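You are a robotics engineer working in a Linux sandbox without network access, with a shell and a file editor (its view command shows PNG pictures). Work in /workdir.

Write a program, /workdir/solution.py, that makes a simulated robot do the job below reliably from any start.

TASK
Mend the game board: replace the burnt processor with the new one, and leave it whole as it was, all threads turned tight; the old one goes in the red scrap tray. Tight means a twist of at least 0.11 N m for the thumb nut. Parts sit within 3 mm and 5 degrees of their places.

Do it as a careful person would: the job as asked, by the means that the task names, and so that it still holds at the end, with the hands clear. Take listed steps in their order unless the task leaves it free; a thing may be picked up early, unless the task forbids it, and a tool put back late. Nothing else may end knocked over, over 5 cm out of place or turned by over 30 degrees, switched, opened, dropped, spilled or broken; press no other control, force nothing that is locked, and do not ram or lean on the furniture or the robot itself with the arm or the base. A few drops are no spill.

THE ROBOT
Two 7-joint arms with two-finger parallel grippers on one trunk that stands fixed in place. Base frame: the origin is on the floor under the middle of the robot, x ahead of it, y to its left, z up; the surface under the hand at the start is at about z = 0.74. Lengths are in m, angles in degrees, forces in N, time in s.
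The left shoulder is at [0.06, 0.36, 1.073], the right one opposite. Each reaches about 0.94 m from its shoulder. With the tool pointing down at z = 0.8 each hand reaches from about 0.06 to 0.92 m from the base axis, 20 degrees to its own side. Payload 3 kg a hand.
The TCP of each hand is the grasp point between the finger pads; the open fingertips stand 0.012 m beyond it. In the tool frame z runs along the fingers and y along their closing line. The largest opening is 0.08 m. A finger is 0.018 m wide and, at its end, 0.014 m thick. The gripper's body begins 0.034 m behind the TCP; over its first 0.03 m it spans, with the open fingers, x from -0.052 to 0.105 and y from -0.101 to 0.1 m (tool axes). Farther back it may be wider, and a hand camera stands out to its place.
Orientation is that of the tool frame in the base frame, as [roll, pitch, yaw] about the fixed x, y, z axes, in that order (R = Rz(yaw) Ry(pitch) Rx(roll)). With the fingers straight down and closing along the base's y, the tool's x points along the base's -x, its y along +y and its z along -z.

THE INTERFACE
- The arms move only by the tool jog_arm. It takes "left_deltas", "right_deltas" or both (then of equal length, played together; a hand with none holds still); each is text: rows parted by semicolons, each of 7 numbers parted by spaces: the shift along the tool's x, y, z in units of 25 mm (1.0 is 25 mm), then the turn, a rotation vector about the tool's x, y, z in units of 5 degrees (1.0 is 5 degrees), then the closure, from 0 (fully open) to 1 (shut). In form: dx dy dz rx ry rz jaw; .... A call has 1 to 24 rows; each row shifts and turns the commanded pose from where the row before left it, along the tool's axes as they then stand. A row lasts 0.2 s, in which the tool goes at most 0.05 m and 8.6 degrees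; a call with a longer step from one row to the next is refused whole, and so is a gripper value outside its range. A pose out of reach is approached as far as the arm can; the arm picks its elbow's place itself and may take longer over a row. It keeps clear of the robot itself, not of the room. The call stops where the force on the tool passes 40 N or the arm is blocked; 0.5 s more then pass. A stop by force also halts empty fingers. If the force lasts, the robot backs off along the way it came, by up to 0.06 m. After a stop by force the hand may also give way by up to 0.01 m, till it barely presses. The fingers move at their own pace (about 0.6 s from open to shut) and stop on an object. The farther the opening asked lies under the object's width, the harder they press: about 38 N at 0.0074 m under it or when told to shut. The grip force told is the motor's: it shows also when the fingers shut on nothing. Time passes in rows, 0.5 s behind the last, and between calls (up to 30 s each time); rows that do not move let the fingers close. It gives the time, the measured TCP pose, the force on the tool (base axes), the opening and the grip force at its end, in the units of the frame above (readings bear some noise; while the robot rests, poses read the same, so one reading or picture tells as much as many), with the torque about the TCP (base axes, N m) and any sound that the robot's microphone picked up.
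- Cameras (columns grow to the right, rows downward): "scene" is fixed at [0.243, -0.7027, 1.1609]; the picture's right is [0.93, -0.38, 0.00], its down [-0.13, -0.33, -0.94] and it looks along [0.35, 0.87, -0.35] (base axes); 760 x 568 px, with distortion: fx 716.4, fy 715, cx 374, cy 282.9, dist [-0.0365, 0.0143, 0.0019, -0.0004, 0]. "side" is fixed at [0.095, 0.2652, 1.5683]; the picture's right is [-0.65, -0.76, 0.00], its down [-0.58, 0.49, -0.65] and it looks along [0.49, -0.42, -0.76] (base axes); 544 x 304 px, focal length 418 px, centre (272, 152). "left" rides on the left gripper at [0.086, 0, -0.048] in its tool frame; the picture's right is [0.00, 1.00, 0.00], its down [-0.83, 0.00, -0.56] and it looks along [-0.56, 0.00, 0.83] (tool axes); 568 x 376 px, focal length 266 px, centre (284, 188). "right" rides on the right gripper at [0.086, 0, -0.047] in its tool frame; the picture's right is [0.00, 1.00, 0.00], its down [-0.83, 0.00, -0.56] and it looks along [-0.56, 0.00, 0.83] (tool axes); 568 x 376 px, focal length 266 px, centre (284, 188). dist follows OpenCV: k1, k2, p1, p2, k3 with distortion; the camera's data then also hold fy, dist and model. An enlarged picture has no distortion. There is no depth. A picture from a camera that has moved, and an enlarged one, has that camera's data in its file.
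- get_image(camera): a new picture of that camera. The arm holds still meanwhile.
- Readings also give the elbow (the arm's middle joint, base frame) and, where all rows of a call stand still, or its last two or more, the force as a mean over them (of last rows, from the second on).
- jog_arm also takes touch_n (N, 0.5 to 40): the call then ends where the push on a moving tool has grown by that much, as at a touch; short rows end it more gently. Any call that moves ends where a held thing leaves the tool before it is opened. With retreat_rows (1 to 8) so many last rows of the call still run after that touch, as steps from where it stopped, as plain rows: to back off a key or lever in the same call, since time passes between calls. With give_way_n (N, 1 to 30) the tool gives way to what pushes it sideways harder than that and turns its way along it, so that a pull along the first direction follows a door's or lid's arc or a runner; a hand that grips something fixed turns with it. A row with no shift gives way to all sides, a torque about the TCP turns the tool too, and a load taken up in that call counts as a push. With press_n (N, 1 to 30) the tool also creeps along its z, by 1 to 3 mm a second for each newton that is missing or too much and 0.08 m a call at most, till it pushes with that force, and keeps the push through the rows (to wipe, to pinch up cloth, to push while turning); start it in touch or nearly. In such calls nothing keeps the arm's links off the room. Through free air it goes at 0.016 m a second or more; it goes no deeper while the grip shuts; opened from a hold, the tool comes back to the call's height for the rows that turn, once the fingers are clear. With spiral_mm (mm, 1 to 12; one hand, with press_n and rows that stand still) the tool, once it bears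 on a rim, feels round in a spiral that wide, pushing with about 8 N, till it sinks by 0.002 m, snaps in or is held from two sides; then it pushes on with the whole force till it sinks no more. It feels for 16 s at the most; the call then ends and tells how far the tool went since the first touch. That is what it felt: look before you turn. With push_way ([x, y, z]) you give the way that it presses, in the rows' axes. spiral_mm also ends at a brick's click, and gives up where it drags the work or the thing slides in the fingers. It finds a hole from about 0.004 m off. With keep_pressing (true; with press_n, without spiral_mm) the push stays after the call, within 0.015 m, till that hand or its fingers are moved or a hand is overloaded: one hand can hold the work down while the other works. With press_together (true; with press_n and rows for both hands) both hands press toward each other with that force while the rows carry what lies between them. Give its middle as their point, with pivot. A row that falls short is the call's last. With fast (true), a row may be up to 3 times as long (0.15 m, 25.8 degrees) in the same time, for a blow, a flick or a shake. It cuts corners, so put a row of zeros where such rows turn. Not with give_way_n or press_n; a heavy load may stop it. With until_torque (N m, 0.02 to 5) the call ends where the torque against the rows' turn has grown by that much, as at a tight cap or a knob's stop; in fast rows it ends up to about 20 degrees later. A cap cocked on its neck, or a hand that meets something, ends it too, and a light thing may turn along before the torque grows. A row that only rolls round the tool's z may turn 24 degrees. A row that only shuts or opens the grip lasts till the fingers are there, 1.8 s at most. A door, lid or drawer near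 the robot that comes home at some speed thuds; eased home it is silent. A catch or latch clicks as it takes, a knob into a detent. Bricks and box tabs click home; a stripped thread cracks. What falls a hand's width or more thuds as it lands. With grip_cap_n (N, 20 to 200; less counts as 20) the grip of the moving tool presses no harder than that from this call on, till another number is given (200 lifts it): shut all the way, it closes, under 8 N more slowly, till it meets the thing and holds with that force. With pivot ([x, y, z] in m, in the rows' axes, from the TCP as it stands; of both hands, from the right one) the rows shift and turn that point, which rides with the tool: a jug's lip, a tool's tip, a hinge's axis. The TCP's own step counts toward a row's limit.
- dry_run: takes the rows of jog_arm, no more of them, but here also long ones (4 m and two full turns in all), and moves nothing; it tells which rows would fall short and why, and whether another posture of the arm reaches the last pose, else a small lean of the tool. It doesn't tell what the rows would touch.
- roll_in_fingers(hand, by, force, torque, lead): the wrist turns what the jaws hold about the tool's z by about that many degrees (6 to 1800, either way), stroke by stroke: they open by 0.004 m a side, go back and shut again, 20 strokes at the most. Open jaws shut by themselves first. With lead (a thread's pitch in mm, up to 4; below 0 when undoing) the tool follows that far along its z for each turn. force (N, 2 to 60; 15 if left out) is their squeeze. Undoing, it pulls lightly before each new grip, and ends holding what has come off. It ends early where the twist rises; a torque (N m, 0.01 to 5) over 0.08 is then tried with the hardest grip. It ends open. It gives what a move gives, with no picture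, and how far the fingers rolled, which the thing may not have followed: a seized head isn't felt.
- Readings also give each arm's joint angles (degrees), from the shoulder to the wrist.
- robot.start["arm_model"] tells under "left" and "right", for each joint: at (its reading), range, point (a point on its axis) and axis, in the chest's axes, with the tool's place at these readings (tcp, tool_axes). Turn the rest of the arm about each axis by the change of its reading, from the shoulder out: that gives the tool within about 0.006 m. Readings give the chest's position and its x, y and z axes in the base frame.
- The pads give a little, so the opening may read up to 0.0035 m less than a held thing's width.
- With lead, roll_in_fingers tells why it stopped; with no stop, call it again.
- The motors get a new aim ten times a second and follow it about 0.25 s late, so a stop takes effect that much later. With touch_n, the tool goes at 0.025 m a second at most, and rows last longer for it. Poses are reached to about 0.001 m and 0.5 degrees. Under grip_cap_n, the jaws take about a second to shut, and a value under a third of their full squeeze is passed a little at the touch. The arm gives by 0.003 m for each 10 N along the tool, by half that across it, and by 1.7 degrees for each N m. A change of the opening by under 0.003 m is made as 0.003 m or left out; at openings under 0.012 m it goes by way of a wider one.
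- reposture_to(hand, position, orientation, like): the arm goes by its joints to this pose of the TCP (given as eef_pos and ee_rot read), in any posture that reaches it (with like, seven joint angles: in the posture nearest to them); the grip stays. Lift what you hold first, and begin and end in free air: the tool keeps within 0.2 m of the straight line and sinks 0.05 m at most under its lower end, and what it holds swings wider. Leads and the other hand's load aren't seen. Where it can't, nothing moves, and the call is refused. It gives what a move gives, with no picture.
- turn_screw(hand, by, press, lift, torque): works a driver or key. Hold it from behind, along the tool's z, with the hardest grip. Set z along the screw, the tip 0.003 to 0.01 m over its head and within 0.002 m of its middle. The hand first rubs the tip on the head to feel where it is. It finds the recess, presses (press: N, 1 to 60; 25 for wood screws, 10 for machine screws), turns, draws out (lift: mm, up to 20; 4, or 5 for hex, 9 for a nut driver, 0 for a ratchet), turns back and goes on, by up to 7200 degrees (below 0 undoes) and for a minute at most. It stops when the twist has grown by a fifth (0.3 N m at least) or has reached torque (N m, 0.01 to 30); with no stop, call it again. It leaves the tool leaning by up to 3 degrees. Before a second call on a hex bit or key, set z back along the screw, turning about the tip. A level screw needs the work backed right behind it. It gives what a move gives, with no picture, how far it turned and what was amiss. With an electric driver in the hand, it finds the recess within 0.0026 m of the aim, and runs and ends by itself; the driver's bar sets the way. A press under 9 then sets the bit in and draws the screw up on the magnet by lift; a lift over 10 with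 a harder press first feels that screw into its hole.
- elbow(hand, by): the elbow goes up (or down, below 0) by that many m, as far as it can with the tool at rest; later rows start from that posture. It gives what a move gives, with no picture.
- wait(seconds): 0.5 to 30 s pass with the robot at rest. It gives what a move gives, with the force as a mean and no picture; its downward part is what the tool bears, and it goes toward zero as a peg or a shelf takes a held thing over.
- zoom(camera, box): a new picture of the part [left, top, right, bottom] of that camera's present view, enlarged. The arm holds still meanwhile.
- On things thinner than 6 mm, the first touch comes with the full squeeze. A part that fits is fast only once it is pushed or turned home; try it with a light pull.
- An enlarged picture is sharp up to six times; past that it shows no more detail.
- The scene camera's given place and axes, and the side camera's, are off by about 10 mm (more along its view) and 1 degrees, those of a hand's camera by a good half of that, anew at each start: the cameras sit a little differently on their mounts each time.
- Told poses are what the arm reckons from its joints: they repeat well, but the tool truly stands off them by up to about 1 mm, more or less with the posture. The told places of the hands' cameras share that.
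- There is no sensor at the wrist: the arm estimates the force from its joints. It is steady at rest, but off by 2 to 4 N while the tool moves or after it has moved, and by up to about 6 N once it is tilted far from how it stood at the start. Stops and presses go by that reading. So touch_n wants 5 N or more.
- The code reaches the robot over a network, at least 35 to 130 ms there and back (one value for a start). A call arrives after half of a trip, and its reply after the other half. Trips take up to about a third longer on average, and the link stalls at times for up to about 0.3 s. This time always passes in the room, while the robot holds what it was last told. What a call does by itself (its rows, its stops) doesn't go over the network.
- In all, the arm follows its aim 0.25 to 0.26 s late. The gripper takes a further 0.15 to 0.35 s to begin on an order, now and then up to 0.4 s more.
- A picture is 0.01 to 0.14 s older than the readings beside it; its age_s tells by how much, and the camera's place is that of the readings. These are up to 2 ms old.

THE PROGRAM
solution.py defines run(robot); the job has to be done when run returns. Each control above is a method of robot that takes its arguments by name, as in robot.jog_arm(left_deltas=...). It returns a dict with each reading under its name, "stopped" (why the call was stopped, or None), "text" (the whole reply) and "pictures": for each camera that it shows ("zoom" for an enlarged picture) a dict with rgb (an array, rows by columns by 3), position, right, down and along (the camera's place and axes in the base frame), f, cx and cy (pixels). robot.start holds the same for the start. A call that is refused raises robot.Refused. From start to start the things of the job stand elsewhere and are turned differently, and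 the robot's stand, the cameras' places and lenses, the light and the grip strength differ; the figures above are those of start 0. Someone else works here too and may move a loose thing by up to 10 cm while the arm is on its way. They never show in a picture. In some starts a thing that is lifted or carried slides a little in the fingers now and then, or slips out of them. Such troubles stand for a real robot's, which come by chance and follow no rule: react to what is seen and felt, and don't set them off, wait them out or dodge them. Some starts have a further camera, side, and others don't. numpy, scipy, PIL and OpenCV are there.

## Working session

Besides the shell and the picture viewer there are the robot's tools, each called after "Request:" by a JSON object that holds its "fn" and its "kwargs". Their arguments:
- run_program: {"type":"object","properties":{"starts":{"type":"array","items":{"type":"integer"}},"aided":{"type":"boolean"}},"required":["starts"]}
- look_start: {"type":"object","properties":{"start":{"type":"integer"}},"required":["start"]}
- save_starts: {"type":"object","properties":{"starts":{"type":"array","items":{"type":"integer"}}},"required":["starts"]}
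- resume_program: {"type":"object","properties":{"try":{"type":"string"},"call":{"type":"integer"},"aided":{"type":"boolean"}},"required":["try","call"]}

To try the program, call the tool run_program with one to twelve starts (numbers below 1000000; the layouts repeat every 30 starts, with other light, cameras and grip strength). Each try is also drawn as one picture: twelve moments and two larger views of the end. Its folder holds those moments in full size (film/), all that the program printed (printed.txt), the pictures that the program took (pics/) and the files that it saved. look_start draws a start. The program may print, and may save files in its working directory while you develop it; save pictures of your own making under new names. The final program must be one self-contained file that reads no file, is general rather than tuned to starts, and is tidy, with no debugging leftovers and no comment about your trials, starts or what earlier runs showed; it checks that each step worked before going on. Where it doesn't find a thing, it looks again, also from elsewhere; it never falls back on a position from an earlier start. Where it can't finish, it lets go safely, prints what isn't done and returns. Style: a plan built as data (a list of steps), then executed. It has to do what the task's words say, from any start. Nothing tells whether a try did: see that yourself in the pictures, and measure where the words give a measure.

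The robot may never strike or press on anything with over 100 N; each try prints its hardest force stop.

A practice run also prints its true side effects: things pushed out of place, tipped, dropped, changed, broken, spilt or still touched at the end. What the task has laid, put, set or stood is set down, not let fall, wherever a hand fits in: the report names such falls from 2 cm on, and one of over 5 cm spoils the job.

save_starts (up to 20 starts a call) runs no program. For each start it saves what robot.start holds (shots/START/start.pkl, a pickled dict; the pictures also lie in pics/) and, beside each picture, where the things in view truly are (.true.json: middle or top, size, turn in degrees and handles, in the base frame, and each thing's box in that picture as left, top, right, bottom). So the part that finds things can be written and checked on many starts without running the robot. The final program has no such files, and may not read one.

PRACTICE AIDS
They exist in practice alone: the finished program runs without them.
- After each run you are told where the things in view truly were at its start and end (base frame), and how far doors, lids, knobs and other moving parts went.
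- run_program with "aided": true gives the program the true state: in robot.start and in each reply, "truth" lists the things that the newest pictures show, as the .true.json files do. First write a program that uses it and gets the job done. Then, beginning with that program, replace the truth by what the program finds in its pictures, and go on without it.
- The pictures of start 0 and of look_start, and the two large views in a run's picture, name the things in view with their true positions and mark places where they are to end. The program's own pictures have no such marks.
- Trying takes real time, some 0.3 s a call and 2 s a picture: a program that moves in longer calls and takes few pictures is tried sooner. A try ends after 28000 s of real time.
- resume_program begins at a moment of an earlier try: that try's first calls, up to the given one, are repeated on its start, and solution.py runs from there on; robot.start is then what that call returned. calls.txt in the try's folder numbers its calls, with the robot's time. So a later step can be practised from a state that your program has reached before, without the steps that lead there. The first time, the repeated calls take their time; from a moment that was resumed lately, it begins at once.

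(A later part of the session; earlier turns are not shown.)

View /workdir/runs/040_start318/film.png

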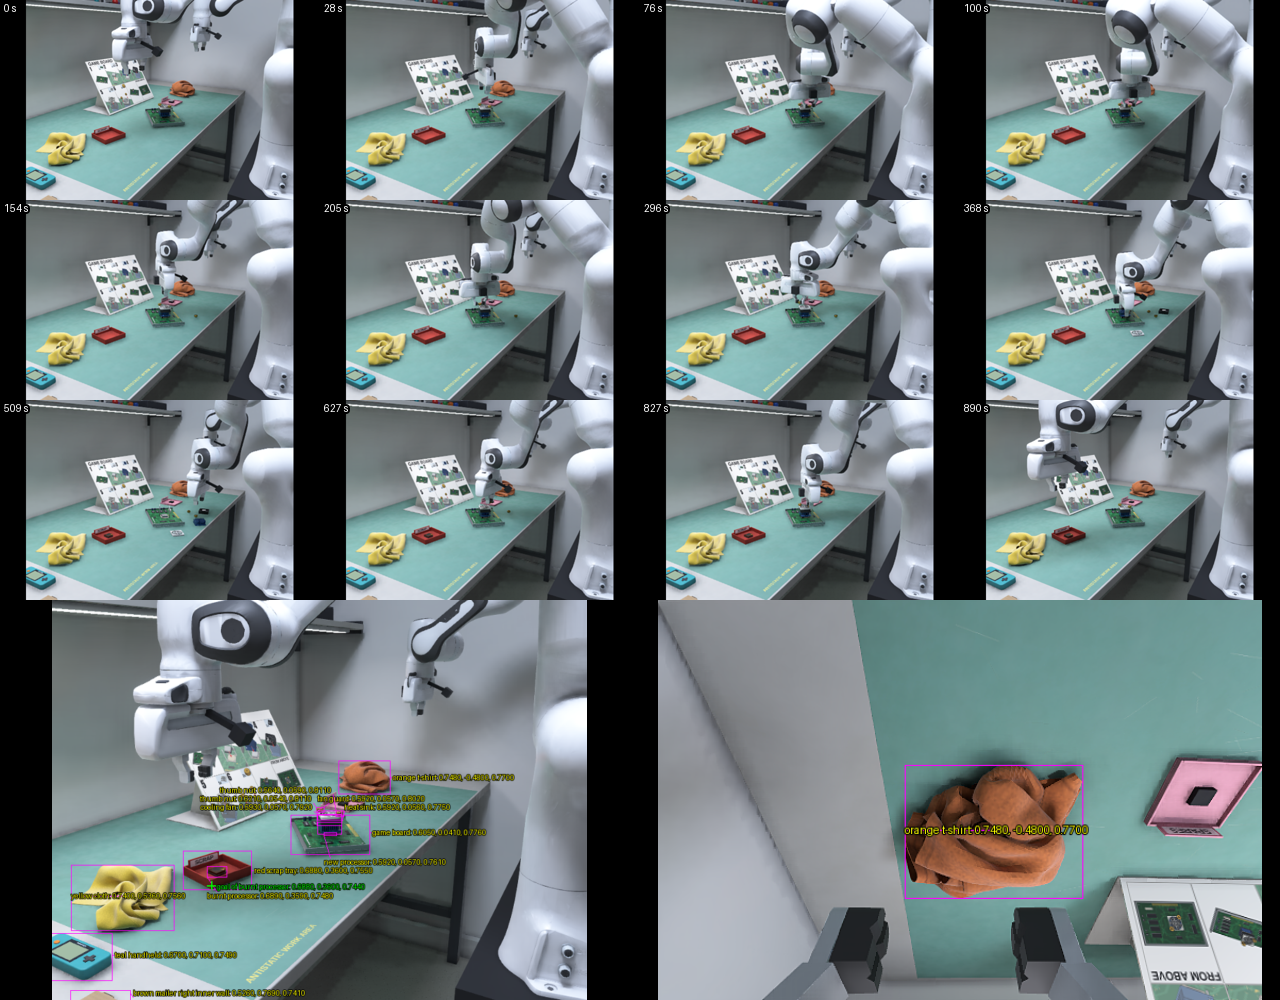

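View /workdir/runs/040_start311/film.png

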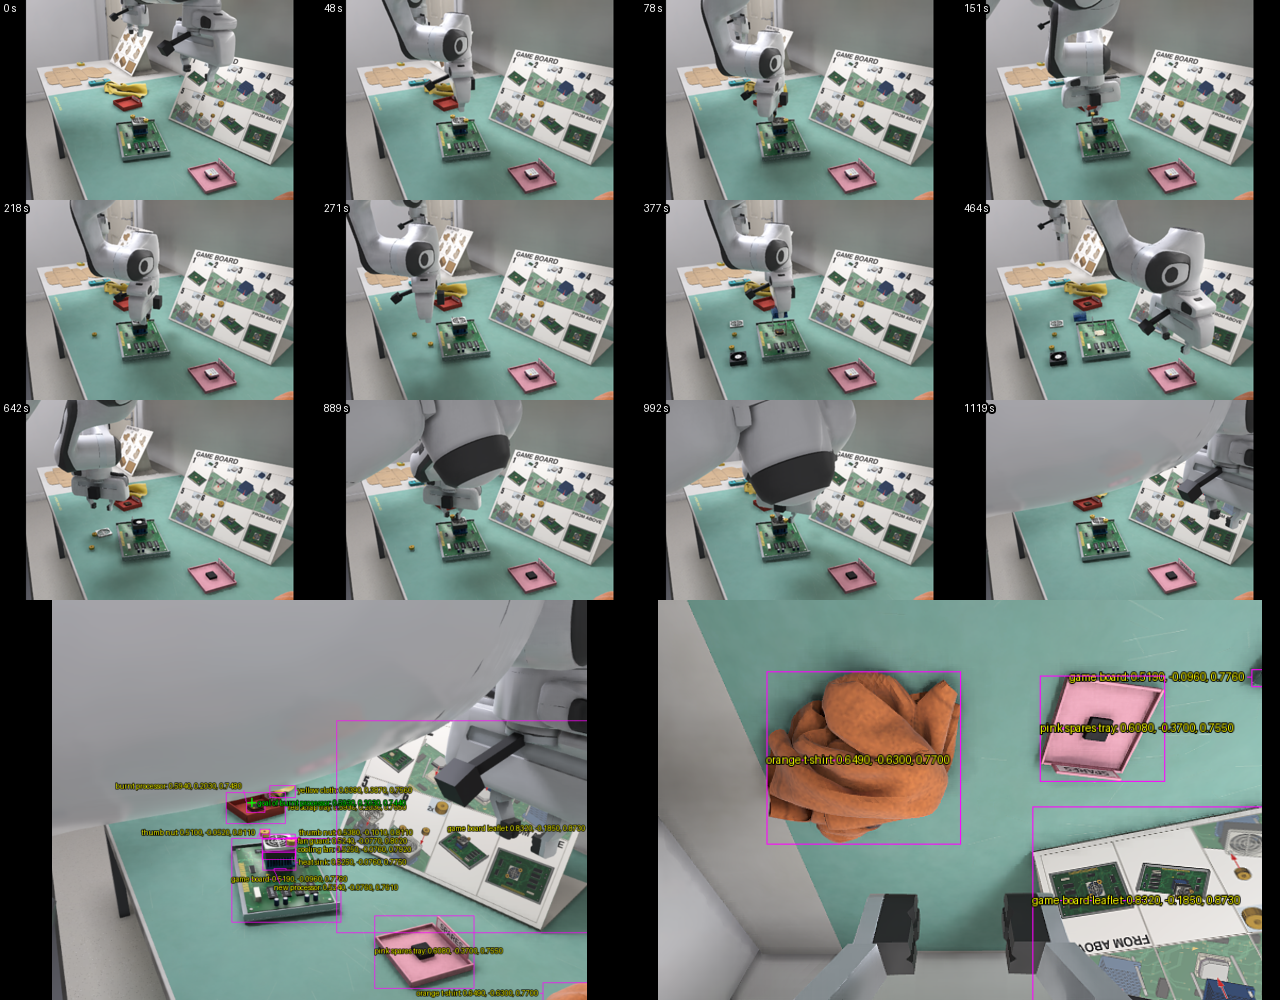

